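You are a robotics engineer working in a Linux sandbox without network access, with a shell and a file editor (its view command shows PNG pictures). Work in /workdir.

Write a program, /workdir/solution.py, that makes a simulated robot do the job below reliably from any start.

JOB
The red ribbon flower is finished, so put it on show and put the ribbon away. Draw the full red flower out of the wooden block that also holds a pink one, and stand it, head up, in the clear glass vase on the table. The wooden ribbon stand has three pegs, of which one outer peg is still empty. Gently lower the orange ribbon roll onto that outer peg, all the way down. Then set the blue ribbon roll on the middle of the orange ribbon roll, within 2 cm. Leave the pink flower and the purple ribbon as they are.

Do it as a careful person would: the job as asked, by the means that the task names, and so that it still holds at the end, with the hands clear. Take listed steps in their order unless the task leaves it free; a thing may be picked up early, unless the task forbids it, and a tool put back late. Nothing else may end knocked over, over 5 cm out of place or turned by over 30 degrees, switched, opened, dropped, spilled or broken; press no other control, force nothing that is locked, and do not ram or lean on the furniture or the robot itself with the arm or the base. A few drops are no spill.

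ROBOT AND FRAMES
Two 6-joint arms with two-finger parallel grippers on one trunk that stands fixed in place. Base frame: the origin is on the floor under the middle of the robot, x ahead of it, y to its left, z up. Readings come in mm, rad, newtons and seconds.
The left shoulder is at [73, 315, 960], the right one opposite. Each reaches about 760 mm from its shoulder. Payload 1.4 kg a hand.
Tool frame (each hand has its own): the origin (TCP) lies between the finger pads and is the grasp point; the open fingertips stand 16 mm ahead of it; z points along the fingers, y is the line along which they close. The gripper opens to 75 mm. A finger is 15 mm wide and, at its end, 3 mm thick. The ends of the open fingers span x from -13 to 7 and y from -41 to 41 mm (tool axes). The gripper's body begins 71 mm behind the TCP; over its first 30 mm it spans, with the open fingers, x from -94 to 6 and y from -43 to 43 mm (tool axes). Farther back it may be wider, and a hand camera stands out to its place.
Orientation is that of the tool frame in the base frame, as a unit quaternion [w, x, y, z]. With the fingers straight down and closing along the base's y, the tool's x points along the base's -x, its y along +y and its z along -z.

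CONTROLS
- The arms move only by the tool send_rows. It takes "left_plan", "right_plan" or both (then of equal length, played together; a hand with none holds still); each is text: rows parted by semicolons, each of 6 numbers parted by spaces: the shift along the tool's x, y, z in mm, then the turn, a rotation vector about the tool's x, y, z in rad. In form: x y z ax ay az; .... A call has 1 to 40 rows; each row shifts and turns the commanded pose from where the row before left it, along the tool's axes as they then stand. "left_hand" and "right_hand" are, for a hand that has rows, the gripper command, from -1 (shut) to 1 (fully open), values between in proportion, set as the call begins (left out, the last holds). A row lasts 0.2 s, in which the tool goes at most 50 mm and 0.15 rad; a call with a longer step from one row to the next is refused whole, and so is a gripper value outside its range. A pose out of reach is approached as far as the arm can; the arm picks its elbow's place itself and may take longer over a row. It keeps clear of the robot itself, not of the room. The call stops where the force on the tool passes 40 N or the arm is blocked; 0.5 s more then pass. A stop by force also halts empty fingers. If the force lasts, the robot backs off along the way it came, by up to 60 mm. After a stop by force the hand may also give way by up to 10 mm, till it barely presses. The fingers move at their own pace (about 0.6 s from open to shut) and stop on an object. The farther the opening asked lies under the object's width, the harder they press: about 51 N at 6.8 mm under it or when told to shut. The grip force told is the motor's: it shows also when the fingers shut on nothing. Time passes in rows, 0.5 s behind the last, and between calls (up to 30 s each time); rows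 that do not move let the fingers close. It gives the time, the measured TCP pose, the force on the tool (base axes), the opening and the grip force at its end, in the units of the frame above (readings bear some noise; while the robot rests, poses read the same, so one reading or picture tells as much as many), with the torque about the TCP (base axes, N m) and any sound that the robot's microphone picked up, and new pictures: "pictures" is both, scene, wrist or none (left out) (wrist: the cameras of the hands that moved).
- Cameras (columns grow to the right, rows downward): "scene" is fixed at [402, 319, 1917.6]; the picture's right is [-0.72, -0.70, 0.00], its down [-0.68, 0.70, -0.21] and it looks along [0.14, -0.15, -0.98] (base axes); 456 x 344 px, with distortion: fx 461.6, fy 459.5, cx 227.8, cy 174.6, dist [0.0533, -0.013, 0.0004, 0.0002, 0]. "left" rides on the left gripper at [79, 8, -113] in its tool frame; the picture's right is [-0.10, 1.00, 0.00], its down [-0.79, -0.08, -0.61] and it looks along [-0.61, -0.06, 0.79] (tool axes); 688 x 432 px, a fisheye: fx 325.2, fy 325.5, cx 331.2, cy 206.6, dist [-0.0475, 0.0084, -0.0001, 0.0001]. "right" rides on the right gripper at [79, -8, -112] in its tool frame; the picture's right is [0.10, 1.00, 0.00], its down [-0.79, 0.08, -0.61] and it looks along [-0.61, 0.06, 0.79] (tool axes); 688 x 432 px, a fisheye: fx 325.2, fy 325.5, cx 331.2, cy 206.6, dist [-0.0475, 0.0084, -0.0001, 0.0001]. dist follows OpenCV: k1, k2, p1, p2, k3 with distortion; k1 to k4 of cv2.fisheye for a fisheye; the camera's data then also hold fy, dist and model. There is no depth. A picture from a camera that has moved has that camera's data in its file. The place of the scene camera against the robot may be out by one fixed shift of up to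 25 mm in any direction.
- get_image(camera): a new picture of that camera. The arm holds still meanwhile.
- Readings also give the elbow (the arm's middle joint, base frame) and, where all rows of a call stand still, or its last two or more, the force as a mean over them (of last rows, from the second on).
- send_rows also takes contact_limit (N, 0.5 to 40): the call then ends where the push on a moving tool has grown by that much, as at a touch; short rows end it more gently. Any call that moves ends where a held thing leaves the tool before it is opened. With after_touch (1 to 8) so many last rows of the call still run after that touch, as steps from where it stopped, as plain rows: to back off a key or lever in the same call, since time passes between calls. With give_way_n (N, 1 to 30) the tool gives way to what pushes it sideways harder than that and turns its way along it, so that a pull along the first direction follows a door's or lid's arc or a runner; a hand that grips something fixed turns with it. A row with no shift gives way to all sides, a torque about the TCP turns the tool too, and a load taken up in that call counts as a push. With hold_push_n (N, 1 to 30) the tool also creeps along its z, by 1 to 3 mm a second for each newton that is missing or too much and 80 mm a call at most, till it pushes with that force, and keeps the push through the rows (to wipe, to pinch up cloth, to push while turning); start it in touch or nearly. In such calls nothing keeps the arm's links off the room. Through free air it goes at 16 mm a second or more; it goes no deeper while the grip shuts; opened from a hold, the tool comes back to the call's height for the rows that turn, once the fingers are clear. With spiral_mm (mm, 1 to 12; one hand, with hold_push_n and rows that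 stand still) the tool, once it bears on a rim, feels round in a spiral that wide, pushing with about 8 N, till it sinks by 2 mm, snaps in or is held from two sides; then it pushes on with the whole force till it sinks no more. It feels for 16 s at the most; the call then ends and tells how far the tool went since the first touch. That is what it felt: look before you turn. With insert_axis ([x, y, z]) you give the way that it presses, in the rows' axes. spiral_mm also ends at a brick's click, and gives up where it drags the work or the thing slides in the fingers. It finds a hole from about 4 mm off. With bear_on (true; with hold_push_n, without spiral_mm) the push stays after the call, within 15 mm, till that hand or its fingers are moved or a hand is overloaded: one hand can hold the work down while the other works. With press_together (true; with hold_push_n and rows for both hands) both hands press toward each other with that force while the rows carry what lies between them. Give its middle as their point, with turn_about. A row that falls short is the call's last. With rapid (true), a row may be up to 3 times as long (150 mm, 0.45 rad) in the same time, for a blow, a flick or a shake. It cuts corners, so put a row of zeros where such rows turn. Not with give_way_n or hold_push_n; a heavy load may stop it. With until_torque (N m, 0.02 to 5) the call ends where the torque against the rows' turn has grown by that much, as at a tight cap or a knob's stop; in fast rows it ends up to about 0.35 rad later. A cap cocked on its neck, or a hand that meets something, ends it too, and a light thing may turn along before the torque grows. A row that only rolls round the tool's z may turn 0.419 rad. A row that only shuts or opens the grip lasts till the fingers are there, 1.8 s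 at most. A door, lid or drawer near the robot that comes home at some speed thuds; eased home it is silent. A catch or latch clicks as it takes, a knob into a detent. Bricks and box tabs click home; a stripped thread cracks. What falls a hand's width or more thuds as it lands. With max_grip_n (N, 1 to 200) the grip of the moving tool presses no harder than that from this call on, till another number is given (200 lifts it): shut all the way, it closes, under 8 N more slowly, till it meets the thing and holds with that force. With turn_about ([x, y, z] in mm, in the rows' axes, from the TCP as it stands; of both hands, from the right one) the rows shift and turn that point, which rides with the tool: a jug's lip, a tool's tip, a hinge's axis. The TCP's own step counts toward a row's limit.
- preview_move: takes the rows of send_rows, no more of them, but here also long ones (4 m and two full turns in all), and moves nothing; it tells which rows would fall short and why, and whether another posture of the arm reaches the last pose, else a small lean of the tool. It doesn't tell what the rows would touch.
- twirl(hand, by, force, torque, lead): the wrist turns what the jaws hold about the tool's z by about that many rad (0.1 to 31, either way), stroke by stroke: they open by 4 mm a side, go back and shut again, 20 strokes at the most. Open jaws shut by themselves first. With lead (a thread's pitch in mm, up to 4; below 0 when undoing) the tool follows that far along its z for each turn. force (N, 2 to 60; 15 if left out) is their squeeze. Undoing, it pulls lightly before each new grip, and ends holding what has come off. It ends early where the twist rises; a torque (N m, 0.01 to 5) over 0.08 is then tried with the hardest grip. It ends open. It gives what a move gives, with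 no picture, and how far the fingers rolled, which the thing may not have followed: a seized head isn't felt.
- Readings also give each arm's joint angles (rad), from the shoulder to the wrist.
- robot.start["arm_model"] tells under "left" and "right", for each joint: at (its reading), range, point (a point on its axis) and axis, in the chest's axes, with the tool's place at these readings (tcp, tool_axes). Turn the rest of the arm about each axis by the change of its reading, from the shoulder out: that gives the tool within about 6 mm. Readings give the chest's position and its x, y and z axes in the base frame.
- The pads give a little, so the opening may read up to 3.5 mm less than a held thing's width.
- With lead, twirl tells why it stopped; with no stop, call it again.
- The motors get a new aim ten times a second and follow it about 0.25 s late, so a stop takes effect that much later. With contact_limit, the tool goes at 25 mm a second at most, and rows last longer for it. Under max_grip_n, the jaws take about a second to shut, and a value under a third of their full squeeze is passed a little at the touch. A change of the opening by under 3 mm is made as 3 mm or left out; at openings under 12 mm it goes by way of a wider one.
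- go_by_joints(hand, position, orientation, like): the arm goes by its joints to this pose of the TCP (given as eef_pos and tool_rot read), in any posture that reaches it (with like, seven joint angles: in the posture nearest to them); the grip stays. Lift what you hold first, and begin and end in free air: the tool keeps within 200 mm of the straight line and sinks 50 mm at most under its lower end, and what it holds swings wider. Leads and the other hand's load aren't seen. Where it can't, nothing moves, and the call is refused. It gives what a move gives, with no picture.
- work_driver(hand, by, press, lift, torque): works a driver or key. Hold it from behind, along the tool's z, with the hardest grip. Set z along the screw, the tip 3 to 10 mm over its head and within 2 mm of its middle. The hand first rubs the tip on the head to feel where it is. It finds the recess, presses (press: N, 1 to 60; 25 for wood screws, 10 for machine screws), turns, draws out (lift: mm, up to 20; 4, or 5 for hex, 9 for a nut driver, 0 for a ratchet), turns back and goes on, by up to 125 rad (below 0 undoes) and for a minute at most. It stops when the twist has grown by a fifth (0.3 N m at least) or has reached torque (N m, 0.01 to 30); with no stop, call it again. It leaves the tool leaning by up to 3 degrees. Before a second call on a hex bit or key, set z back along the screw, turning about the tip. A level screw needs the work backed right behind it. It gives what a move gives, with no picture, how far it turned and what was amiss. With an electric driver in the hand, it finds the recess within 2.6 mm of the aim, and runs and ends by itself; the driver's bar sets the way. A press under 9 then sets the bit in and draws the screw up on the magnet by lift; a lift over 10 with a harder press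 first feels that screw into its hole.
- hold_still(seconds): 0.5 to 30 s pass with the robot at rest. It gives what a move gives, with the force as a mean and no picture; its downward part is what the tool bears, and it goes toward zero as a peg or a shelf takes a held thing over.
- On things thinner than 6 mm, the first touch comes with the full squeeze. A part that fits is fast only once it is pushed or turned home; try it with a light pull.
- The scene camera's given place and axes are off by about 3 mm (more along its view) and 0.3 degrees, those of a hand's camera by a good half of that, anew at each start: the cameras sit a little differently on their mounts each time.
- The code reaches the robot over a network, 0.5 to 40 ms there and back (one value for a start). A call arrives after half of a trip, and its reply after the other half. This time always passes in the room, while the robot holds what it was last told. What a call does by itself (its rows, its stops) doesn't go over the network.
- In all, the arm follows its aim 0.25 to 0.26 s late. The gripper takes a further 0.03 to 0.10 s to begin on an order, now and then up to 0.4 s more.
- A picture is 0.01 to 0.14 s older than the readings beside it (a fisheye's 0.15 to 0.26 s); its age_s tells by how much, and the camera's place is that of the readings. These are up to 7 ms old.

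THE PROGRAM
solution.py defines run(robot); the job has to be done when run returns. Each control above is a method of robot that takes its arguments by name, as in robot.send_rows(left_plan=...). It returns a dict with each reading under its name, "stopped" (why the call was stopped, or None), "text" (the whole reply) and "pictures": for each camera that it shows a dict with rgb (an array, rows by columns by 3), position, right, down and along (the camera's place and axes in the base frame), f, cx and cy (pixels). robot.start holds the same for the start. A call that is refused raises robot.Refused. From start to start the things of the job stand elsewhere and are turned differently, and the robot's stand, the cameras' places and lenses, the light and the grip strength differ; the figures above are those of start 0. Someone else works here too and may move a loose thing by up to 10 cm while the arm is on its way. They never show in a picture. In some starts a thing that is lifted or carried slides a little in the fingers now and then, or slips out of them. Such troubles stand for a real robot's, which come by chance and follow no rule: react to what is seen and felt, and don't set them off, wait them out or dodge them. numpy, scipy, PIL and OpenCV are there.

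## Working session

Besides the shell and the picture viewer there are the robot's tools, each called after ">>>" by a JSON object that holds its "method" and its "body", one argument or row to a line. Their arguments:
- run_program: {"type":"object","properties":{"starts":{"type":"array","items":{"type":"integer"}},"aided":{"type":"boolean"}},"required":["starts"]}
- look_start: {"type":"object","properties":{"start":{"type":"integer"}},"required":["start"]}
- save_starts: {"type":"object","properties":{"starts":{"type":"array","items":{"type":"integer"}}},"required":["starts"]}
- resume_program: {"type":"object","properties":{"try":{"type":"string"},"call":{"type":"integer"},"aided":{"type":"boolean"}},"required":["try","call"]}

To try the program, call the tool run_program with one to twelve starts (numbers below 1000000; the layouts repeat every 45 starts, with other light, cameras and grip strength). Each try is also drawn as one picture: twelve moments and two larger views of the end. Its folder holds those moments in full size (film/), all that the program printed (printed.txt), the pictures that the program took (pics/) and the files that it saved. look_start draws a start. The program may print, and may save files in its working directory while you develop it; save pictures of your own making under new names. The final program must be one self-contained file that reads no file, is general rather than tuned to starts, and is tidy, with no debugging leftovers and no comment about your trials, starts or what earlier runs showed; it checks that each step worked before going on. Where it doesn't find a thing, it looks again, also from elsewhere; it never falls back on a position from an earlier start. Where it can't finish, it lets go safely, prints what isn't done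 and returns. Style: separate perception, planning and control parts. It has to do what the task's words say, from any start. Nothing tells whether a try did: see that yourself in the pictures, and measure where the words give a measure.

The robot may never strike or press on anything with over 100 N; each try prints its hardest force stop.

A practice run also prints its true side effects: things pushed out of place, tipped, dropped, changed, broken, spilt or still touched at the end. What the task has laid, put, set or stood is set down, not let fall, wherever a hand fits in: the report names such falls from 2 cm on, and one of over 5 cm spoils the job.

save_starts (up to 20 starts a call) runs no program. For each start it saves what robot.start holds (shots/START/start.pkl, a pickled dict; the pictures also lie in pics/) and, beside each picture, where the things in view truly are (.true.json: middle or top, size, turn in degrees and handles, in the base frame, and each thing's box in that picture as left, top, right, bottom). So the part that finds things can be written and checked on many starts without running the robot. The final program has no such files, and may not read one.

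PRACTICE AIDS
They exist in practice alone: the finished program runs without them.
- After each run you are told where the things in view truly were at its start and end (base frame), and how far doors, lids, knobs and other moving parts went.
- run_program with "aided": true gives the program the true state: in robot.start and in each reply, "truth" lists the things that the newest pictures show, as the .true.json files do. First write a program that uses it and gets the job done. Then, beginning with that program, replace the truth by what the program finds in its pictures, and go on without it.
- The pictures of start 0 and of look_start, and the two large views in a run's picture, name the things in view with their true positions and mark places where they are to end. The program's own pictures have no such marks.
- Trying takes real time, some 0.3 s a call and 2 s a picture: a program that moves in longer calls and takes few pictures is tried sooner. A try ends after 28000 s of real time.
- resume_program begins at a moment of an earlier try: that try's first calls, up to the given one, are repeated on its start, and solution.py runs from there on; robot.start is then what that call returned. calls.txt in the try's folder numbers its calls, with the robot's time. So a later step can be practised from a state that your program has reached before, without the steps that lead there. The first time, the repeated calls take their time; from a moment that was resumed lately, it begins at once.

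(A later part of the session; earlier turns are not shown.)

```bash
cd /workdir && cat src/20_plan.py src/22_tasks.py
```

```text
# ----------------------------------------------------------------------------
# Planning: the arms' reach, the room round them, and paths
# ----------------------------------------------------------------------------

SHOULDERS = {"left": np.array([60.0, 300.0, 960.0]), "right": np.array([60.0, -300.0, 960.0])}
SHOULDER_AHEAD, UPPER_ARM, FOREARM, FOREARM_BEND, WRIST_LINK = 20.0, 264.0, 252.2, 0.240, 74.0
LONGEST_SPAN, SPAN_PER_RAD = 509.0, 43.0
WRIST_IN_TOOL = np.array([-44.0, 0.0, -166.4])
JOINT_LOW = np.array([-1.9, -0.9, -1.53, -1.53, -1.53, -2.05])
JOINT_HIGH = np.array([1.9, 2.05, 1.2, 1.53, 1.53, 2.05])
FULL_OPENING = 75.0

# Balls that fill the gripper: x, y, z in the tool's frame and the radius.  A finger's y counts from its pad.
FINGER_BALLS = np.array([[-2, 2, 6, 10], [-11, 5, -20, 18], [-14, 11, -52, 20], [-45, 10, -55, 20], [-76, 10, -64, 20]], float)
HAND_BALLS = np.array([[-44, 0, -88, 50], [-44, 0, -135, 31], [-44, 0, -166, 34], [10, 0, -115, 16], [45, 0, -115, 16],
                       [79, 0, -115, 23]], float)
NO_LOAD = np.zeros((0, 4))

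# The offsets tell how far the true angles of the six joints lie from those that the motors read.
Arm = namedtuple("Arm", "shoulder offsets")
# An upright prism: a rectangle with its corners rounded by radius, between two heights over the table.
Prism = namedtuple("Prism", "pose half radius low high")


def tool_axes(azimuth, tilt):
    """The tool with its fingers closing level, leaning by tilt from straight down towards the azimuth."""
    ahead = heading(azimuth)
    z, y = np.sin(tilt) * ahead - np.cos(tilt) * UP, np.cross(UP, ahead)
    return np.stack([np.cross(y, z), y, z], -1)


def bearing(arm, point):
    return np.arctan2(*(point - arm.shoulder)[1::-1])


def peg_foot(stand, place=-1):
    return stand.at + stand.axes @ [place * PEG_PITCH, 0, STAND_HEIGHT]


def obstacles(things, without=()):
    """The prisms that the things take up."""
    def post(at, radius, low, high):
        return Prism(Pose(at, np.eye(3)), np.zeros(2), radius, low, high)

    prisms, head = [], FOOT_HEIGHT + STEM_LENGTH
    for name, place in things.items():
        if name in without:
            continue
        if name == "stand":
            prisms.append(Prism(place, STAND_HALF, 0, 0, STAND_HEIGHT))
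            prisms += [post(peg_foot(place, k), PEG_RADIUS, 0, PEG_TOP) for k in (0, 1)]
            prisms += [] if "peg" in without else [post(peg_foot(place), PEG_RADIUS, 0, PEG_TOP)]
        elif name == "block":
            prisms.append(Prism(place, BLOCK_HALF, 0, 0, BLOCK_HEIGHT))
        elif name == "vase":
            prisms.append(post(place, VASE_RADIUS + 2, 0, VASE_HEIGHT))
        elif name in ("red", "pink"):
            prisms += [post(place, 5, 0, head), post(place, 0.7 * HEAD_RADIUS, head, head + HEAD_HEIGHT),
                       post(place, HEAD_RADIUS, head + 0.4 * HEAD_HEIGHT, head + HEAD_HEIGHT)]
        else:
            prisms.append(post(place, 33, 0, ROLL_HEIGHT + (STAND_HEIGHT if name == "purple" else 0)))
    return prisms


def solve_arm(arm, poses):
    """For each pose: the joint angles, the elbow, the wrist's pitch joint, and how far the arm could still stretch."""
    wrist = poses.at + poses.axes @ WRIST_IN_TOOL - arm.shoulder
    yaw = np.arctan2(wrist[:, 1], wrist[:, 0])
    out = heading(yaw)
    x, y, z = (np.einsum("nij,nj->ni", np.stack([out, np.cross(UP, out), out * 0 + UP], 1), poses.axes[..., k])
               for k in range(3))
    pitch = np.arctan2(-z[:, 2], z[:, 0])
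    ahead = np.hypot(wrist[:, 0], wrist[:, 1]) - SHOULDER_AHEAD - WRIST_LINK * np.cos(pitch)
    rise = wrist[:, 2] + WRIST_LINK * np.sin(pitch)
    span = np.hypot(ahead, rise)

    def corner(a, b, opposite):
        return np.arccos(np.clip((a * a + b * b - opposite * opposite) / (2 * a * b), -1, 1))

    shoulder = np.pi / 2 - np.arctan2(rise, ahead) - corner(UPPER_ARM, span, FOREARM)
    elbow = np.pi / 2 + FOREARM_BEND - corner(UPPER_ARM, FOREARM, span)
    angles = np.column_stack([yaw, shoulder, elbow, pitch - shoulder - elbow, np.arcsin(np.clip(z[:, 1], -1, 1)),
                              np.arctan2(x[:, 1], y[:, 1])])

    def in_room(ahead, rise):
        return arm.shoulder + out * (SHOULDER_AHEAD + ahead)[:, None] + UP * rise[:, None]

    return (angles, in_room(UPPER_ARM * np.sin(shoulder), UPPER_ARM * np.cos(shoulder)), in_room(ahead, rise),
            LONGEST_SPAN - span - SPAN_PER_RAD * arm.offsets[2])


def tool_pose(arm, angles):
    yaw, shoulder, elbow, wrist, swing, roll = angles
    slopes = np.array([0, shoulder - np.pi / 2, shoulder + elbow - FOREARM_BEND, shoulder + elbow + wrist])
    links = np.array([SHOULDER_AHEAD, UPPER_ARM, FOREARM, WRIST_LINK])
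    axes = turn(UP * yaw) @ Rotation.from_euler("YZX", [slopes[3], swing, roll]).as_matrix() @ tool_axes(0.0, np.pi / 2)
    return Pose(arm.shoulder + heading(yaw) * (links @ np.cos(slopes)) - UP * (links @ np.sin(slopes))
                - axes @ WRIST_IN_TOOL, axes)


def with_offsets(arm, pose, offsets):
    """Where the tool goes from this pose when the joints turn on by these angles."""
    angles = solve_arm(arm, Pose(pose.at[None], pose.axes[None]))[0][0]
    return carried(relative(pose, tool_pose(arm, angles)), tool_pose(arm, angles + offsets))


def room(arm, poses, prisms, opening=FULL_OPENING, load=NO_LOAD):
    """For each pose: the least gap between the arm and the things, and the leeway that its joints have left, in mm."""
    angles, elbow, wrist, stretch = solve_arm(arm, poses)
    angles = angles - arm.offsets
    leeway = np.minimum(np.minimum(angles - JOINT_LOW, JOINT_HIGH - angles).min(1) * 200, stretch * 1.5)
    fingers = FINGER_BALLS + [0, opening / 2, 0, 0]
    balls = np.vstack([fingers, fingers * [1, -1, 1, 1], load, HAND_BALLS])
    centres = poses.at[:, None] + balls[:, :3] @ poses.axes.transpose(0, 2, 1)
    forearm = wrist[:, None] + np.linspace(0, 0.6, 5)[:, None] * (elbow - wrist)[:, None]
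    centres = np.hstack([centres, (centres[:, -4:-3] + wrist[:, None]) / 2, forearm])
    radii = np.r_[balls[:, 3], [34, 35, 31, 31, 31, 31]]
    may_go_low = 22.0 * (np.arange(len(radii)) < len(balls) - len(HAND_BALLS))
    gaps = centres[..., 2] - radii - TABLE_Z + may_go_low
    trunk = np.hypot(np.maximum(centres[..., 0] - 115, 0), np.maximum(centres[..., 2] - 960, 0)) - radii
    gaps[:, :len(balls)] = np.minimum(gaps, trunk)[:, :len(balls)]
    for pose, half, radius, low, high in prisms:
        aside = np.linalg.norm(np.maximum(np.abs((centres - pose.at) @ pose.axes[:, :2]) - half, 0), axis=-1) - radius
        above = np.abs(centres[..., 2] - TABLE_Z - (low + high) / 2) - (high - low) / 2
        outside = np.hypot(np.maximum(aside, 0), np.maximum(above, 0)) + np.minimum(np.maximum(aside, above), 0)
        gaps = np.minimum(gaps, outside - radii + may_go_low * (high <= STAND_HEIGHT))
    return gaps.min(1), leeway


def station(point, azimuth, tilt, back=0.0, up=0.0, swerve=0.0):
    """The tool's pose so far back from the point and above it; with a swerve, it comes in on a curve."""
    return Pose(point - heading(azimuth - 2 * swerve) * back + UP * up, tool_axes(azimuth + swerve, tilt))


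def best_azimuth(arm, point, tilt, stations, prisms, opening=FULL_OPENING, load=NO_LOAD, dislike=None):
    """The merit and the azimuth from which the tool has most room at all these stations."""
    direct = bearing(arm, point)
    azimuths = direct + np.radians(np.arange(-111, 112, 3))
    least = np.min([room(arm, station(point, azimuths, tilt, *each), prisms, opening, load) for each in stations], (0, 1))
    merit = 30 * np.tanh(least / 30) + np.minimum(least, 0) - 2 * (azimuths - direct) ** 2
    if dislike is not None:
        merit -= dislike(azimuths)
    return merit.max(), azimuths[np.argmax(merit)]


def spaced(poses_at, step):
    """A path, without its first pose, cut into pieces no longer than step."""
    at, axes = poses_at(np.linspace(0, 1, 9)[:, None])
    shifts = np.linalg.norm(np.diff(at, axis=0), axis=1)
    turns = np.linalg.norm(turn_vector(axes[:-1].transpose(0, 2, 1) @ axes[1:]), axis=1)
    count = int(8 * max(shifts.max() / step, turns.max() / (0.0025 * step + 0.02))) + 1
    return poses_at(np.arange(1, count + 1)[:, None] / count)


def straight(start, goal, step):
    by = turn_vector(start.axes.T @ goal.axes)
    return spaced(lambda share: Pose(start.at + (goal.at - start.at) * share, start.axes @ turn(by * share)), step)


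def joined(paths):
    return Pose(*(np.concatenate(part) for part in zip(*paths)))


def to_polar(arm, pose):
    """The wrist's bearing and distance from the shoulder and its height, and the tool's axes against the arm's plane."""
    wrist = pose.at + pose.axes @ WRIST_IN_TOOL
    yaw = bearing(arm, wrist)
    return np.array([yaw, level_distance(wrist, arm.shoulder), wrist[2]]), turn(-UP * yaw) @ pose.axes


def from_polar(arm, wrist, axes):
    axes = turn(UP * wrist[..., :1]) @ axes
    at = at_height(arm.shoulder, 0) + heading(wrist[..., 0]) * wrist[..., 1:2] + UP * wrist[..., 2:]
    return Pose(at - axes @ WRIST_IN_TOOL, axes)


def sweep(arm, start, goal, step):
    """The path on which the wrist describes an arc about the shoulder."""
    (first, first_axes), (last, last_axes) = to_polar(arm, start), to_polar(arm, goal)
    by = turn_vector(first_axes.T @ last_axes)
    return spaced(lambda share: from_polar(arm, first + (last - first) * share, first_axes @ turn(by * share)), step)


def first_safe(options):
    """The first option whose risk, which it begins with, is nil; else the one with the least."""
    best = (np.inf,)
    for option in options:
        if option[0] < best[0]:
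            best = option
        if best[0] == 0:
            break
    return best


def route(arm, start, goal, prisms, step, opening=FULL_OPENING, load=NO_LOAD):
    """The lowest path from start to goal that keeps well clear of the things: up, across and down."""
    ends = Pose(np.array([start.at, goal.at]), np.array([start.axes, goal.axes]))
    end_gaps, end_leeway = room(arm, ends, prisms, opening, load)

    def risk(a, b):
        path = sweep(arm, a, b, 12)
        gaps, leeway = room(arm, path, prisms, opening, load)
        wanted = np.minimum((end_gaps - 2 + 0.25 * np.linalg.norm(path.at[:, None] - ends.at, axis=-1)).min(1), 35)
        return max(0, (wanted - gaps - 2 * np.minimum(gaps - min(end_gaps.min(), 3), 0)).max(),
                   3 * (min(end_leeway.min() - 2, 8) - leeway.min()))

    def above(end, z):
        if z <= end.at[2]:
            return 0, end
        wrist, axes = to_polar(arm, end)
        vias = (from_polar(arm, wrist + [yaw, out, z - end.at[2] - 150 * tip], turn([0, -tip, 0]) @ axes)
                for tip, out, yaw in product((0, 0.35, 0.7), (0, -30, 30, -60, -110, -160), (0, -0.15, 0.15)))
        return first_safe((risk(end, via), via) for via in vias)

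    def across(z):
        (going_up, first), (coming_down, last) = above(start, z), above(goal, z)
        return max(going_up, risk(first, last), coming_down), first, last

    least, first, last = first_safe(across(z) for z in (0, 850, 900, 950, 1000, 1050, 1100, 1150, 1200))
    if least > 45:
        raise Trouble("there is no free way for the arm")
    return joined(sweep(arm, a, b, step) for a, b in ((start, first), (first, last), (last, goal)) if a is not b)


# ----------------------------------------------------------------------------
# Planning: how to take and to bring each thing
# ----------------------------------------------------------------------------

# The stem is taken so far above its foot and so far ahead of the TCP, where the fingers stay clear of the petals.
STEM_GRIP, STEM_AHEAD, STEM_OPENING = 123.0, 3.0, 50.0
STEM_APPROACH = 75.0
STEM_DRAW = 60.0
VASE_LEAN = np.radians(11)
VASE_AHEAD, VASE_HOVER = 4.0, STEM_GRIP + 30
ROLL_GRIP, ROLL_AHEAD = 20.5, 1.0
HOVER = 24.0
CAMERA_IN_TOOL = np.array([79.0, 0.0, -112.5])
LOOK_ABOVE_TOOL = np.radians(18)

Plan = namedtuple("Plan", "merit azimuth tilt swerve", defaults=(0.0,))


def flower_load():
    """Balls that fill the flower in the fingers, in the tool's frame."""
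    head = STEM_LENGTH - STEM_GRIP + HEAD_HEIGHT / 2
    stem = [[down, 0, STEM_AHEAD, 12] for down in np.linspace(20, STEM_GRIP - 10, 5)]
    return np.array(stem + [[-head, 0, STEM_AHEAD, HEAD_RADIUS]])


def roll_load(tilt):
    """Balls that fill a roll in the fingers, in the tool's frame."""
    ring = heading(np.linspace(0, 2 * np.pi, 8, endpoint=False)) * 20 - UP * (ROLL_GRIP - ROLL_HEIGHT / 2)
    return np.column_stack([ring @ tool_axes(0.0, tilt), np.full(len(ring), 14)])


def plan_look(arm, target, distance, dips, azimuth, prisms, load=NO_LOAD):
    """A pose near this azimuth from which the camera looks down at the target, clear of the fingers."""
    options = []
    for rank, dip in enumerate(np.radians(dips)):
        tilt = np.pi / 2 - dip - LOOK_ABOVE_TOOL
        camera = tool_axes(0.0, tilt) @ CAMERA_IN_TOOL
        back, up = distance * np.cos(dip) + camera[0], distance * np.sin(dip) - camera[2]
        merit, best = best_azimuth(arm, target, tilt, [(back, up)], prisms, load=load,
                                   dislike=lambda azimuths: 8 * (azimuths - azimuth) ** 2)
        options.append((merit - 2 * rank, station(target, best, tilt, back, up)))
    merit, pose = max(options, key=lambda option: option[0])
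    if merit < -15:
        raise Trouble("the hand's camera cannot be brought into place")
    return pose


def plan_stem_grip(arm, things):
    point, prisms, plans = things["red"] + UP * (FOOT_HEIGHT + STEM_GRIP), obstacles(things, ["red"]), []
    for tilt, swerve in product(np.radians([93, 90, 87]), np.radians([0, -10, 10])):
        stations = [(STEM_APPROACH * share + STEM_AHEAD, 0, swerve * share) for share in (1, 0.5, 0)]
        merit, azimuth = best_azimuth(arm, point, tilt, stations + [(STEM_AHEAD, STEM_DRAW)], prisms, STEM_OPENING)
        plans.append(Plan(merit - 15 * abs(swerve) + 50 * (tilt - np.pi / 2), azimuth, tilt, swerve))
    return max(plans)


def plan_vase_entry(arm, tilt, things):
    """The flower will lean away from the hand, which should be away from the pink flower too."""
    def crowding(azimuths):
        heads = things["vase"] + heading(azimuths) * 70
        return 0.5 * np.maximum(2 * HEAD_RADIUS + 20 - np.linalg.norm(heads - things["pink"], axis=1), 0)

    stations = [(-VASE_AHEAD, up) for up in (VASE_HOVER, VASE_HOVER / 2, 0)] + [(30, 10), (70, 20)]
    prisms = obstacles(things, ["red", "vase"])
    point = things["vase"] + UP * VASE_HEIGHT
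    return Plan(*best_azimuth(arm, point, tilt, stations, prisms, STEM_OPENING, dislike=crowding), tilt)


def plan_flower(arms, things):
    """The side whose arm has most room both at the block and at the vase."""
    merits = {}
    for side, arm in arms.items():
        grip = plan_stem_grip(arm, things)
        merits[side] = min(grip.merit, plan_vase_entry(arm, grip.tilt - VASE_LEAN, things).merit)
    side = max(merits, key=merits.get)
    if merits[side] < -20:
        raise Trouble("neither arm reaches both the flower and the vase")
    return side


def plan_roll_grip(arm, tilt, name, things, roll=None):
    """If the roll's pose is known, the tip of its loose end should not lie under a finger."""
    def on_loose_end(azimuths):
        if roll is None:
            return 0
        tip = roll.axes @ heading(np.radians(ROLLS[name].end_arc - 15))
        return 0.5 * ROLLS[name].end_gap * np.cross(heading(azimuths), tip)[:, 2] ** 6

    stations = [(0, 0), (0, 25), (15, 55)]
    point = things[name] + UP * ROLL_GRIP
    return Plan(*best_azimuth(arm, point, tilt, stations, obstacles(things, [name]), dislike=on_loose_end), tilt)


def plan_threading(arm, tilt, name, things):
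    """The other pegs should be in the camera's sight, and not behind the roll."""
    foot, row = peg_foot(things["stand"]), things["stand"].axes[:, 0]
    point = foot + UP * (ROLL_GRIP + (ROLL_HEIGHT if name == "blue" else 0))
    top = TABLE_Z + PEG_TOP + ROLL_GRIP + HOVER - point[2]
    stations = [(0, top), (0, top / 2), (0, 0), (35, 30)]
    return Plan(*best_azimuth(arm, point, tilt, stations, obstacles(things, [name, "peg", "orange"]),
                              dislike=lambda azimuths: 12 * (heading(azimuths) @ row - 0.35) ** 2), tilt)


def plan_roll(arms, name, things):
    """The side and the tilt for a roll; the less tilt, the better the camera sees its hole."""
    merits = {}
    for (side, arm), degrees in product(arms.items(), range(32, 60, 2)):
        tilt = np.radians(degrees)
        merit = min(plan_roll_grip(arm, tilt, name, things).merit, plan_threading(arm, tilt, name, things).merit)
        merits[side, tilt] = merit - 0.3 * (degrees - 32) - 0.8 * max(degrees - 42, 0)
    side, tilt = max(merits, key=merits.get)
    if merits[side, tilt] < -30:
        raise Trouble(f"neither arm reaches both the {name} roll and the peg")
    return side, tilt


def plan_lay_down(arm, things, load, tilt, height):
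    """The tool's pose at this height over the roomiest of the spots between the things."""
    places = [place.at if isinstance(place, Pose) else place for place in things.values()]
    spots = [at_height((a + b) / 2, TABLE_Z + height) for a, b in combinations(places, 2)]
    (_, azimuth), spot = max(((best_azimuth(arm, spot, tilt, [(0, 0), (0, 50)], obstacles(things), load=load), spot)
                              for spot in spots), key=lambda option: option[0])
    return station(spot, azimuth, tilt)
```

```bash
cd /workdir && cat src/30_control.py
```

```text
# ----------------------------------------------------------------------------
# Control: one arm, its gripper and its camera
# ----------------------------------------------------------------------------

ROWS_PER_CALL = 36
STILL_ROW = "0 0 0 0 0 0"
TRAVEL, CAREFUL, SLOW = 36.0, 14.0, 5.0
HOP_HEIGHT = 20.0

# How the joints' offsets spread: they mostly go together so that the tool turns but hardly shifts.
OFFSET_MODES = np.radians([[0, 1.9, -2.55, 2.5, 0, 0], [0.55, 0, 0, 0, -1.15, 0], [0, 0, 0, 0, 0, 2.0]])
OFFSET_SPREAD = OFFSET_MODES.T @ OFFSET_MODES + np.eye(6) * np.radians(0.35) ** 2


class Hand:
    """An arm.  Its soft joints trail the commanded pose, and the true tool lies a little off the read one."""

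    def __init__(self, robot, side):
        self.robot, self.side, self.reply = robot, side, robot.start
        self.arm, self.spread = Arm(SHOULDERS[side], np.zeros(6)), OFFSET_SPREAD
        self.command = self._read_pose()
        self.opening = FULL_OPENING
        self.holding, self.load = None, NO_LOAD

    def _read_pose(self):
        w, x, y, z = self.reply[self.side + "_tool_rot"]
        return Pose(np.array(self.reply[self.side + "_eef_pos"], float), Rotation.from_quat([x, y, z, w]).as_matrix())

    @property
    def pose(self):
        return with_offsets(self.arm, self._read_pose(), self.arm.offsets)

    @property
    def aim(self):
        return with_offsets(self.arm, self.command, self.arm.offsets)

    @property
    def lag(self):
        """How far the tool stands over its commanded height."""
        return self.pose.at[2] - self.aim.at[2]

    @property
    def width(self):
        return self.reply[self.side + "_gripper_width"]

    def _row(self, pose):
        """The row that brings the command to this pose, rounded as the robot rounds it."""
        step = relative(with_offsets(self.arm, pose, -self.arm.offsets), self.command)
        shift, by = np.round(step.at, 1), np.round(turn_vector(step.axes), 3)
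        self.command = carried(Pose(shift, turn(by)), self.command)
        return " ".join(f"{value:.3f}" for value in (*shift, *by))

    def _send(self, poses, still, **options):
        rows, commands = [], [self.command]
        for pose in poses:
            rows.append(self._row(pose))
            commands.append(self.command)
        self.reply = self.robot.send_rows(**{self.side + "_plan": ";".join(rows + [STILL_ROW] * still)}, **options)
        read, out_of_reach = self._read_pose(), "out of reach" in self.reply["text"]
        if out_of_reach:
            self.command = read
        elif self.reply["stopped"]:
            on_the_way = [Pose(*pose) for ends in zip(commands, commands[1:]) for pose in zip(*straight(*ends, 0.5))]
            self.command = min(commands + on_the_way, key=lambda command: np.linalg.norm(command.at - read.at))
        return not (self.reply["stopped"] or out_of_reach)

    def follow(self, path, **options):
        """Command these poses, a row each; False if the arm stopped short."""
        poses = [Pose(*pose) for pose in zip(*path)]
        return all(self._send(poses[first:first + ROWS_PER_CALL], first + ROWS_PER_CALL >= len(poses), **options)
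                   for first in range(0, len(poses), ROWS_PER_CALL))

    def nudge(self, shift, by=np.zeros(3), step=CAREFUL, **options):
        """Shift and turn the command, in the base's axes."""
        return self.follow(straight(self.aim, Pose(self.aim.at + shift, turn(by) @ self.aim.axes), step), **options)

    def hop(self, shift, by):
        """Nudge by way of a loop from above, which leaves the joints' friction the same each time."""
        start, axes = self.aim, turn(by) @ self.aim.axes
        top = start.at + shift + UP * HOP_HEIGHT
        aside = top + heading(bearing(self.arm, top) + 0.75 * np.pi) * 12
        corners = [start] + [Pose(at, axes) for at in (at_height(start.at, top[2]), aside, top, start.at + shift)]
        return self.follow(joined(straight(*ends, step) for ends, step in zip(zip(corners, corners[1:]), (7, 5, 4, 3))))

    def settle(self, goal, tolerance, **options):
        """Lead the command on till the tool itself is at the goal; its height may be out by twice as much."""
        for gain in (1, 0.9, 0.7, 0.7, 0.6, 0.6, 0.5, 0.5, 0.5):
            shift, by = goal.at - self.pose.at, turn_vector(goal.axes @ self.pose.axes.T)
            if np.linalg.norm(shift * [1, 1, 0.5]) < tolerance and np.linalg.norm(by) < 0.015 * tolerance:
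                return True
            if not self.nudge(gain * shift, gain * by, **options):
                break
        return False

    def grip(self, opening, force=200):
        self.opening = opening
        self._send([], 5, max_grip_n=force, **{self.side + "_hand": 2 * opening / FULL_OPENING - 1})

    def release(self, opening):
        self.grip(opening)
        self.holding, self.load = None, NO_LOAD

    def look(self):
        """A new picture, with its camera where it truly is."""
        view = View(self.robot.get_image(camera=self.side)["pictures"][self.side])
        view.origin, view.axes = carried(relative(Pose(view.origin, view.axes), self._read_pose()), self.pose)
        return view

    def level(self, view, seen, doubt):
        """Learn the joints' offsets from a thing that stands upright on the table; the view and the thing follow.

        doubt tells how far the picture may be out in the thing's lean.
        """
        before, read = self.pose, self._read_pose()

        def misses(change):
            thing = carried(relative(seen, before), with_offsets(self.arm, read, self.arm.offsets + change))
            return np.r_[thing.axes[:2, 2] / doubt, (thing.at[2] - TABLE_Z) / 3]

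        miss, spread = misses(0), self.spread + 0.02 * OFFSET_SPREAD
        slopes = np.stack([misses(step) - miss for step in np.eye(6) * 1e-4], 1) * 1e4
        gain = spread @ slopes.T @ np.linalg.inv(slopes @ spread @ slopes.T + np.eye(3))
        self.arm.offsets[:] -= gain @ miss
        self.spread = spread - gain @ slopes @ spread
        view.origin, view.axes = carried(relative(Pose(view.origin, view.axes), before), self.pose)
        return carried(relative(seen, before), self.pose)
```

```bash
cd /workdir && cat src/40_job.py
```

```text
# ----------------------------------------------------------------------------
# The job: what is known of the table, and the ways across it
# ----------------------------------------------------------------------------

PARKED = {side: Pose(np.array([230.0, 480.0 * sign, 1020.0]), tool_axes(sign * np.pi / 4, 0))
          for side, sign in (("left", 1), ("right", -1))}
CLEAR_OF_TABLE = 990.0
LOOKOUTS = [("right", (480, -300)), ("right", (480, -50)), ("left", (480, 130)), ("left", (500, 380))]


def shifted(place, by):
    return Pose(place.at + by, place.axes) if isinstance(place, Pose) else place + by


class Table:
    """Both arms and the places of the things."""

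    def __init__(self, robot):
        self.robot = robot
        self.hands = {side: Hand(robot, side) for side in SHOULDERS}
        self.arms = {side: hand.arm for side, hand in self.hands.items()}
        self.things, self.moved_by_robot = {}, set()
        self.scene_shift = None

    def clear_view(self):
        for hand in self.hands.values():
            hand.nudge(UP * max(CLEAR_OF_TABLE - hand.aim.at[2], 0), step=TRAVEL)
            hand.follow(sweep(hand.arm, hand.aim, PARKED[hand.side], TRAVEL))

    def travel(self, hand, goal, without=()):
        for _ in range(3):
            path = route(hand.arm, hand.aim, goal, obstacles(self.things, without), TRAVEL, hand.opening, hand.load)
            if hand.follow(path):
                return
            if hand.reply["stopped"]:
                raise Trouble(f"the {hand.side} arm was stopped on its way")
            if np.linalg.norm(hand.pose.at - goal.at) < 20:
                return
        raise Trouble(f"the {hand.side} arm does not get there")

    def park(self, but=None):
        for side, hand in self.hands.items():
            if hand is not but and np.linalg.norm(hand.aim.at - PARKED[side].at) > 30:
                self.travel(hand, PARKED[side])

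    def look_at(self, hand, target, distance, dips, azimuth):
        self.travel(hand, plan_look(hand.arm, target, distance, dips, azimuth, obstacles(self.things), hand.load))
        return hand.look()

    def scene(self):
        self.park()
        view = View(self.robot.get_image(camera="scene")["pictures"]["scene"])
        if self.scene_shift is not None:
            view.origin = view.origin + self.scene_shift
        return view

    def look_round(self, *needed):
        """Find these things afresh: with the scene camera, else with the hands' cameras from above."""
        missing = set(needed)
        for lookout in [None, None] + LOOKOUTS:
            if lookout is None:
                view = self.scene()
            else:
                hand, target = self.hands[lookout[0]], at_height(lookout[1], TABLE_Z)
                self.park(but=hand)
                view = self.look_at(hand, target, 380, (65, 55, 45), bearing(hand.arm, target))
            for name, place in survey(view).items():
                if name not in self.moved_by_robot and (lookout is None or name in missing):
                    self.things[name] = place
                    missing.discard(name)
            if not missing:
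                return
        raise Trouble("cannot find: " + ", ".join(sorted(missing)))

    def measured(self, name, pose):
        """Note a pose that a hand's camera showed; the first one tells how far the scene camera is out."""
        by = at_height(pose.at - self.things[name].at, 0)
        if self.scene_shift is None and np.linalg.norm(by) < 40:
            self.scene_shift = by
            self.things.update({other: shifted(place, by) for other, place in self.things.items()})
        self.things[name] = Pose(at_height(pose.at, TABLE_Z), turn(UP * np.arctan2(*pose.axes[1::-1, 0])))

    def take(self, hand, name, load):
        hand.holding, hand.load = name, load
        self.moved_by_robot.add(name)
        del self.things[name]


# ----------------------------------------------------------------------------
# The job: the flower
# ----------------------------------------------------------------------------

def locate_stem(table, hand):
    """Two points of the red flower's stem, found over the block's hole."""
    things = table.things
    target = (things["red"] + things["block"].at) / 2 + UP * BLOCK_HEIGHT
    view = table.look_at(hand, target, 290, (17, 22, 28, 35), plan_stem_grip(hand.arm, things).azimuth)
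    block = fit_near(view, things["block"], block_outline, 22)
    if block.support < 0.5:
        raise Trouble("the block is not where it was")
    block = hand.level(view, block, 0.008)
    to_hole = block.axes[:, 0] * HOLE_PITCH * np.sign(block.axes[:, 0] @ (things["red"] - things["pink"]))
    hole = block.at + to_hole
    stem = find_stem(view, hole + UP * (BLOCK_HEIGHT + 5), hole + UP * STEM_LENGTH, 13)
    if stem is None:
        raise Trouble("the red flower's stem is not seen")
    table.measured("block", block)
    things.update(red=at_height(stem[1], TABLE_Z), pink=at_height(block.at - to_hole, TABLE_Z))
    return stem


def holds_flower(hand):
    ends = (hand.pose.at + hand.pose.axes @ [down, 0, STEM_AHEAD] for down in (15, 70))
    return hand.width > 0.3 and find_stem(hand.look(), *ends, 8) is not None


def draw_flower(table, hand):
    """Take the stem so that it comes upright in its hole, and draw it out; returns the tool's tilt."""
    low, high = locate_stem(table, hand)
    plan = plan_stem_grip(hand.arm, table.things)

    def approach(share):
        in_hole = low - (high - low) * 20 / (high - low)[2]
        point = at_height(in_hole, TABLE_Z + FOOT_HEIGHT + STEM_GRIP)
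        return station(point, plan.azimuth, plan.tilt, STEM_AHEAD + STEM_APPROACH * share, 0, plan.swerve * share)

    hand.grip(STEM_OPENING)
    table.travel(hand, approach(1))
    try:
        hand.settle(approach(1), 4)
        for share, tolerance in ((0.45, 2.5), (0.15, 1.5), (0, 1.2), (-0.14, 1.5), (-0.26, 1.5)):
            stem = find_stem(hand.look(), low, high, 24)
            if stem is None:
                raise Trouble("the red flower's stem is not where it was")
            low, high = stem
            hand.settle(approach(share), tolerance)
            if share <= 0:
                hand.grip(0)
                if holds_flower(hand):
                    break
                hand.grip(STEM_OPENING)
        else:
            raise Trouble("the fingers do not meet the stem")
        hand.nudge(UP * (STEM_DRAW + 10), step=SLOW)
        if not holds_flower(hand):
            raise Trouble("the fingers lost the stem")
    except Trouble:
        hand.grip(STEM_OPENING)
        hand.nudge(approach(1).at - approach(0).at)
        raise
    table.take(hand, "red", flower_load())
    return plan.tilt


def locate_rim(table, hand, tilt):
    """The middle of the vase's rim, seen from above."""
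    for attempt in range(3):
        if attempt:
            table.look_round("vase")
        guess = table.things["vase"]
        azimuth = plan_vase_entry(hand.arm, tilt, table.things).azimuth
        view = table.look_at(hand, guess + UP * VASE_HEIGHT, 240, (45, 40, 35, 30), azimuth)
        found = find_vase(view, guess, 130)
        vase = fit_near(view, Pose(guess if found is None else found, np.eye(3)), rim_outline, 8)
        if vase.support > 0.5:
            vase = hand.level(view, vase, 0.025)
            rim = vase.at + vase.axes[:, 2] * VASE_HEIGHT
            table.things["vase"] = at_height(rim, TABLE_Z)
            return rim
    raise Trouble("the vase is not seen")


def stand_flower(table, hand, tilt):
    """Lower the flower, leaning away from the hand, till it stands on the vase's floor."""
    def entry(up):
        return station(rim, azimuth, tilt, -VASE_AHEAD - 0.1 * up, up)

    rim = None
    for _ in range(4):
        last_rim, rim = rim, locate_rim(table, hand, tilt)
        azimuth = plan_vase_entry(hand.arm, tilt, table.things).azimuth
        table.travel(hand, entry(VASE_HOVER))
        hand.settle(entry(VASE_HOVER), 5)
        if not holds_flower(hand):
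            raise Trouble("the flower has slipped out of the fingers")
        if any(hand.nudge(entry(24).at - hand.pose.at, step=SLOW, contact_limit=9) for _ in range(3)):
            seen = find_glass(hand.look(), rim)
            if seen is not None or (last_rim is not None and level_distance(last_rim, rim) < 8):
                rim = rim if seen is None else seen
                break
        hand.nudge(entry(VASE_HOVER + 20).at - hand.pose.at)
    else:
        raise Trouble("the stem does not go into the vase")
    hand.settle(entry(14), 3, step=SLOW)
    for _ in range(3):
        if hand.pose.at[2] > rim[2] + 4:
            hand.nudge(0.8 * (entry(2).at - hand.pose.at), step=2)
    hand.release(20)
    hand.nudge(UP * (max(hand.lag, 0) + 12), step=8)
    hand.nudge(UP * 5 - hand.pose.axes[:, 2] * 70)
    table.things["red"] = table.things["vase"] + heading(azimuth) * 55


def show_flower(table):
    table.look_round("red", "pink", "block", "vase")
    hand = table.hands[plan_flower(table.arms, table.things)]
    table.park(but=hand)
    tilt = draw_flower(table, hand)
    stand_flower(table, hand, tilt - VASE_LEAN)
    head = find_head(table.scene(), "red", table.things["vase"], 150)
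    if head is None or level_distance(head, table.things["vase"]) > 95:
        raise Trouble("the flower is not seen standing in the vase")
    table.things["red"] = head
    table.moved_by_robot.add("vase")


# ----------------------------------------------------------------------------
# The job: the rolls
# ----------------------------------------------------------------------------

ROLL_FORCE = 20
ALL_ROUND = np.radians(np.arange(0, 360, 40))
# Where the hole is tried, in mm ahead and to the left of where it is seen, when the roll comes to rest on the peg.
PEG_SEARCH = [(0, 0), (0, 0), (-1.7, 0), (1.7, 0), (-3.4, 0), (3.4, 0), (0, 1.7), (0, -1.7)]


def rolls_under(name):
    return 1 if name == "blue" else 0


def see_stand(table, hand, view, name, spread):
    """The stand's pose in this view, or None."""
    stand = fit_near(view, table.things["stand"], lambda eye: stand_outline(eye, rolls_under(name)), spread)
    if stand.support < 0.35:
        return None
    stand = hand.level(view, stand, 0.008)
    table.measured("stand", stand)
    return stand


def locate_stand(table, hand, name, tilt):
    for attempt in range(3):
        if attempt:
            table.look_round("stand")
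        azimuth = plan_threading(hand.arm, tilt, name, table.things).azimuth
        view = table.look_at(hand, peg_foot(table.things["stand"], -0.6) + UP * 25, 270, (38, 32, 26), azimuth)
        if see_stand(table, hand, view, name, 20):
            return
    raise Trouble("the ribbon stand is not seen")


def see_roll(table, hand, view, name, guess=None):
    """The pose of the roll that lies on the table."""
    roll = guess and fit_roll(view, name, guess, (0,))
    if not roll or roll.support < 0.55:
        at = find_roll(view, name, near=table.things[name], span=160)
        roll = at is not None and fit_roll(view, name, Pose(at, np.eye(3)), ALL_ROUND)
    if not roll or roll.support < 0.45:
        raise Trouble(f"the {name} roll is not where it was")
    roll = hand.level(view, roll, 0.02)
    table.things[name] = at_height(roll.at, TABLE_Z)
    return roll


def pick_roll(table, hand, name, tilt):
    """Take the roll by its sides and lift it; returns its pose in the tool's frame."""
    azimuth = plan_roll_grip(hand.arm, tilt, name, table.things).azimuth
    hand.grip(FULL_OPENING)
    roll = see_roll(table, hand, table.look_at(hand, table.things[name] + UP * 12, 220, (42, 35, 28), azimuth), name)
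    for _ in range(4):
        planned_for = roll.at
        azimuth = plan_roll_grip(hand.arm, tilt, name, table.things, roll).azimuth
        table.travel(hand, station(roll.at + UP * ROLL_GRIP, azimuth, tilt, 15, 55))
        for back, up, tolerance in ((5, 30, 3), (ROLL_AHEAD, 10, 2), (ROLL_AHEAD, 0, 1.3)):
            roll = see_roll(table, hand, hand.look(), name, roll)
            if level_distance(roll.at, planned_for) > 20:
                break
            hand.settle(station(roll.at + UP * ROLL_GRIP, azimuth, tilt, back, up), tolerance, step=8)
        else:
            break
    else:
        raise Trouble(f"the {name} roll does not stay in place")
    held = relative(roll, hand.pose)
    hand.grip(0, ROLL_FORCE)
    if holds_roll(hand, name):
        hand.nudge(UP * 55, step=8)
    if not holds_roll(hand, name):
        hand.grip(FULL_OPENING)
        raise Trouble(f"the fingers missed the {name} roll")
    table.take(hand, name, roll_load(tilt))
    return see_held_roll(hand, hand.look(), name, Pose(held.at * [1, 0, 1], held.axes))


def holds_roll(hand, name):
    return abs(hand.width - 2 * ROLLS[name].radius) < 7


def see_held_roll(hand, view, name, held):
    if not holds_roll(hand, name):
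        raise Trouble(f"the {name} roll has slipped out of the fingers")
    roll = fit_held_roll(view, name, carried(held, hand.pose), hand.pose.axes[:, 1])
    if roll.support < 0.45:
        raise Trouble(f"the {name} roll is not seen well in the fingers")
    return relative(roll, hand.pose)


class Threading:
    """Brings a held roll down its peg, steered by pictures that show both."""

    def __init__(self, table, hand, name, held):
        self.table, self.hand, self.name, self.held = table, hand, name, held
        self.stand = table.things["stand"]
        self.rest = STAND_HEIGHT + rolls_under(name) * ROLLS["orange"].height

    def measure(self, spread=0):
        """Look; False if the stand is not seen."""
        view = self.hand.look()
        stand = see_stand(self.table, self.hand, view, self.name, spread)
        self.held = see_held_roll(self.hand, view, self.name, self.held)
        self.stand = stand or self.stand
        return stand is not None

    @property
    def height(self):
        """Of the roll's underside over the table."""
        return relative(carried(self.held, self.hand.pose), self.stand).at[2]

    def errors(self, offset=(0, 0)):
        """The level shift and the turn that bring the roll's hole in line with the peg."""
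        roll, left = carried(self.held, self.hand.pose), self.hand.pose.axes[:, 1]
        on_axis = peg_foot(self.stand) + self.stand.axes[:, 2] * (self.height - STAND_HEIGHT)
        shift = on_axis - roll.at + offset[0] * np.cross(left, UP) + offset[1] * left
        return at_height(shift, 0), np.cross(roll.axes[:, 2], self.stand.axes[:, 2])

    def come_over_peg(self, tilt):
        for _ in range(3):
            azimuth = plan_threading(self.hand.arm, tilt, self.name, self.table.things).azimuth
            axes = tool_axes(azimuth, tilt)
            axes = turn(np.cross(axes @ self.held.axes[:, 2], UP)) @ axes
            top = at_height(peg_foot(self.table.things["stand"]), TABLE_Z + PEG_TOP + HOVER)
            self.table.travel(self.hand, Pose(top - axes @ self.held.at, axes))
            if self.measure(12):
                return
            locate_stand(self.table, self.hand, self.name, tilt)
        raise Trouble("the peg is not seen under the roll")

    def line_up(self, offset):
        """Bring the roll to just over the peg's top, with its hole in line."""
        for attempt in range(8):
            gap, (shift, by) = self.height - PEG_TOP, self.errors(offset)
            askew = np.linalg.norm(by) > 0.025
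            if np.linalg.norm(shift) < 0.55 + 0.1 * attempt and 2 < gap < 10 and not (askew and attempt < 3):
                return
            self.hand.hop(0.9 * shift + UP * (6 - gap), by * 0.8 * askew)
            self.measure()

    def slide_down(self, offset):
        """Lower the roll along the peg till it rests; False if it is held up on the way, as the tool's lag tells."""
        free_lag = self.hand.lag
        for _ in range(30):
            before, (shift, by), pressed = self.height, self.errors(offset), self.hand.lag - free_lag
            left = before - self.rest
            if left < 0.8 or (left < 4 and pressed > 4):
                return True
            if pressed > (3.5 if before > PEG_TOP - 1.5 else 9):
                break
            down = min(left - 3, 6 if before > PEG_TOP - 4 else 12) if left > 6 else min(left + 0.5, 3)
            self.hand.nudge(0.5 * shift - UP * down, by * 0.5 * (np.linalg.norm(by) > 0.035), 3)
            self.measure()
            if before - self.height > 0.75 * down:
                free_lag = max(free_lag, self.hand.lag)
        return False

    def lift_off(self):
        self.hand.nudge(UP * (PEG_TOP + HOVER + 12 - self.height), step=8)

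    def run(self, tilt):
        self.come_over_peg(tilt)
        try:
            for offset in PEG_SEARCH:
                self.line_up(offset)
                if self.slide_down(offset):
                    return carried(self.held, self.hand.pose)
                self.lift_off()
                self.measure(8)
        except Trouble:
            self.lift_off()
            raise
        raise Trouble(f"the {self.name} roll does not go down the peg")


def put_roll_away(table, name):
    table.look_round(name, *{"stand"} - set(table.things))
    side, tilt = plan_roll(table.arms, name, table.things)
    hand = table.hands[side]
    table.park(but=hand)
    locate_stand(table, hand, name, tilt)
    threading = Threading(table, hand, name, pick_roll(table, hand, name, tilt))
    roll = threading.run(tilt)
    hand.release(FULL_OPENING)
    hand.nudge(UP * 25 - hand.pose.axes[:, 2] * 45)
    view = hand.look()
    stand = see_stand(table, hand, view, name, 0) or threading.stand
    seen = fit_roll(view, name, roll, (0,))
    if seen.support < 0.35 or np.linalg.norm(relative(seen, stand).at - [-PEG_PITCH, 0, threading.rest]) > 7:
        raise Trouble(f"the {name} roll is not seen resting on the peg")


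# ----------------------------------------------------------------------------
# The job: its steps, and what happens when one goes wrong
# ----------------------------------------------------------------------------

TRIES = 4


def lay_down(table, hand):
    """Set what the hand holds on a free spot of the table, so that it can be looked for afresh."""
    name = hand.holding
    if hand.width > 0.3:
        tilt, height = (np.radians(12), 32) if name == "red" else (np.arccos(-hand.pose.axes[2, 2]), ROLL_GRIP)
        spot = plan_lay_down(hand.arm, table.things, hand.load, tilt, height)
        table.travel(hand, Pose(spot.at + UP * 50, spot.axes))
        hand.settle(spot, 2.5, step=SLOW)
    hand.release(FULL_OPENING)
    hand.nudge(UP * 60)
    table.moved_by_robot.discard(name)


def succeeds(table, step):
    for _ in range(TRIES):
        try:
            step(table)
            return True
        except Trouble as trouble:
            print("Trouble:", trouble)
            for hand in table.hands.values():
                if hand.holding:
                    lay_down(table, hand)
    return False


def run(robot):
    table = Table(robot)
    table.clear_view()
    if not succeeds(table, show_flower):
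        print("Not done: the red flower is not in the vase.")
    if not succeeds(table, partial(put_roll_away, name="orange")):
        print("Not done: the orange and the blue roll are not on the peg.")
    elif not succeeds(table, partial(put_roll_away, name="blue")):
        print("Not done: the blue roll is not on the orange one.")
    table.park()
```

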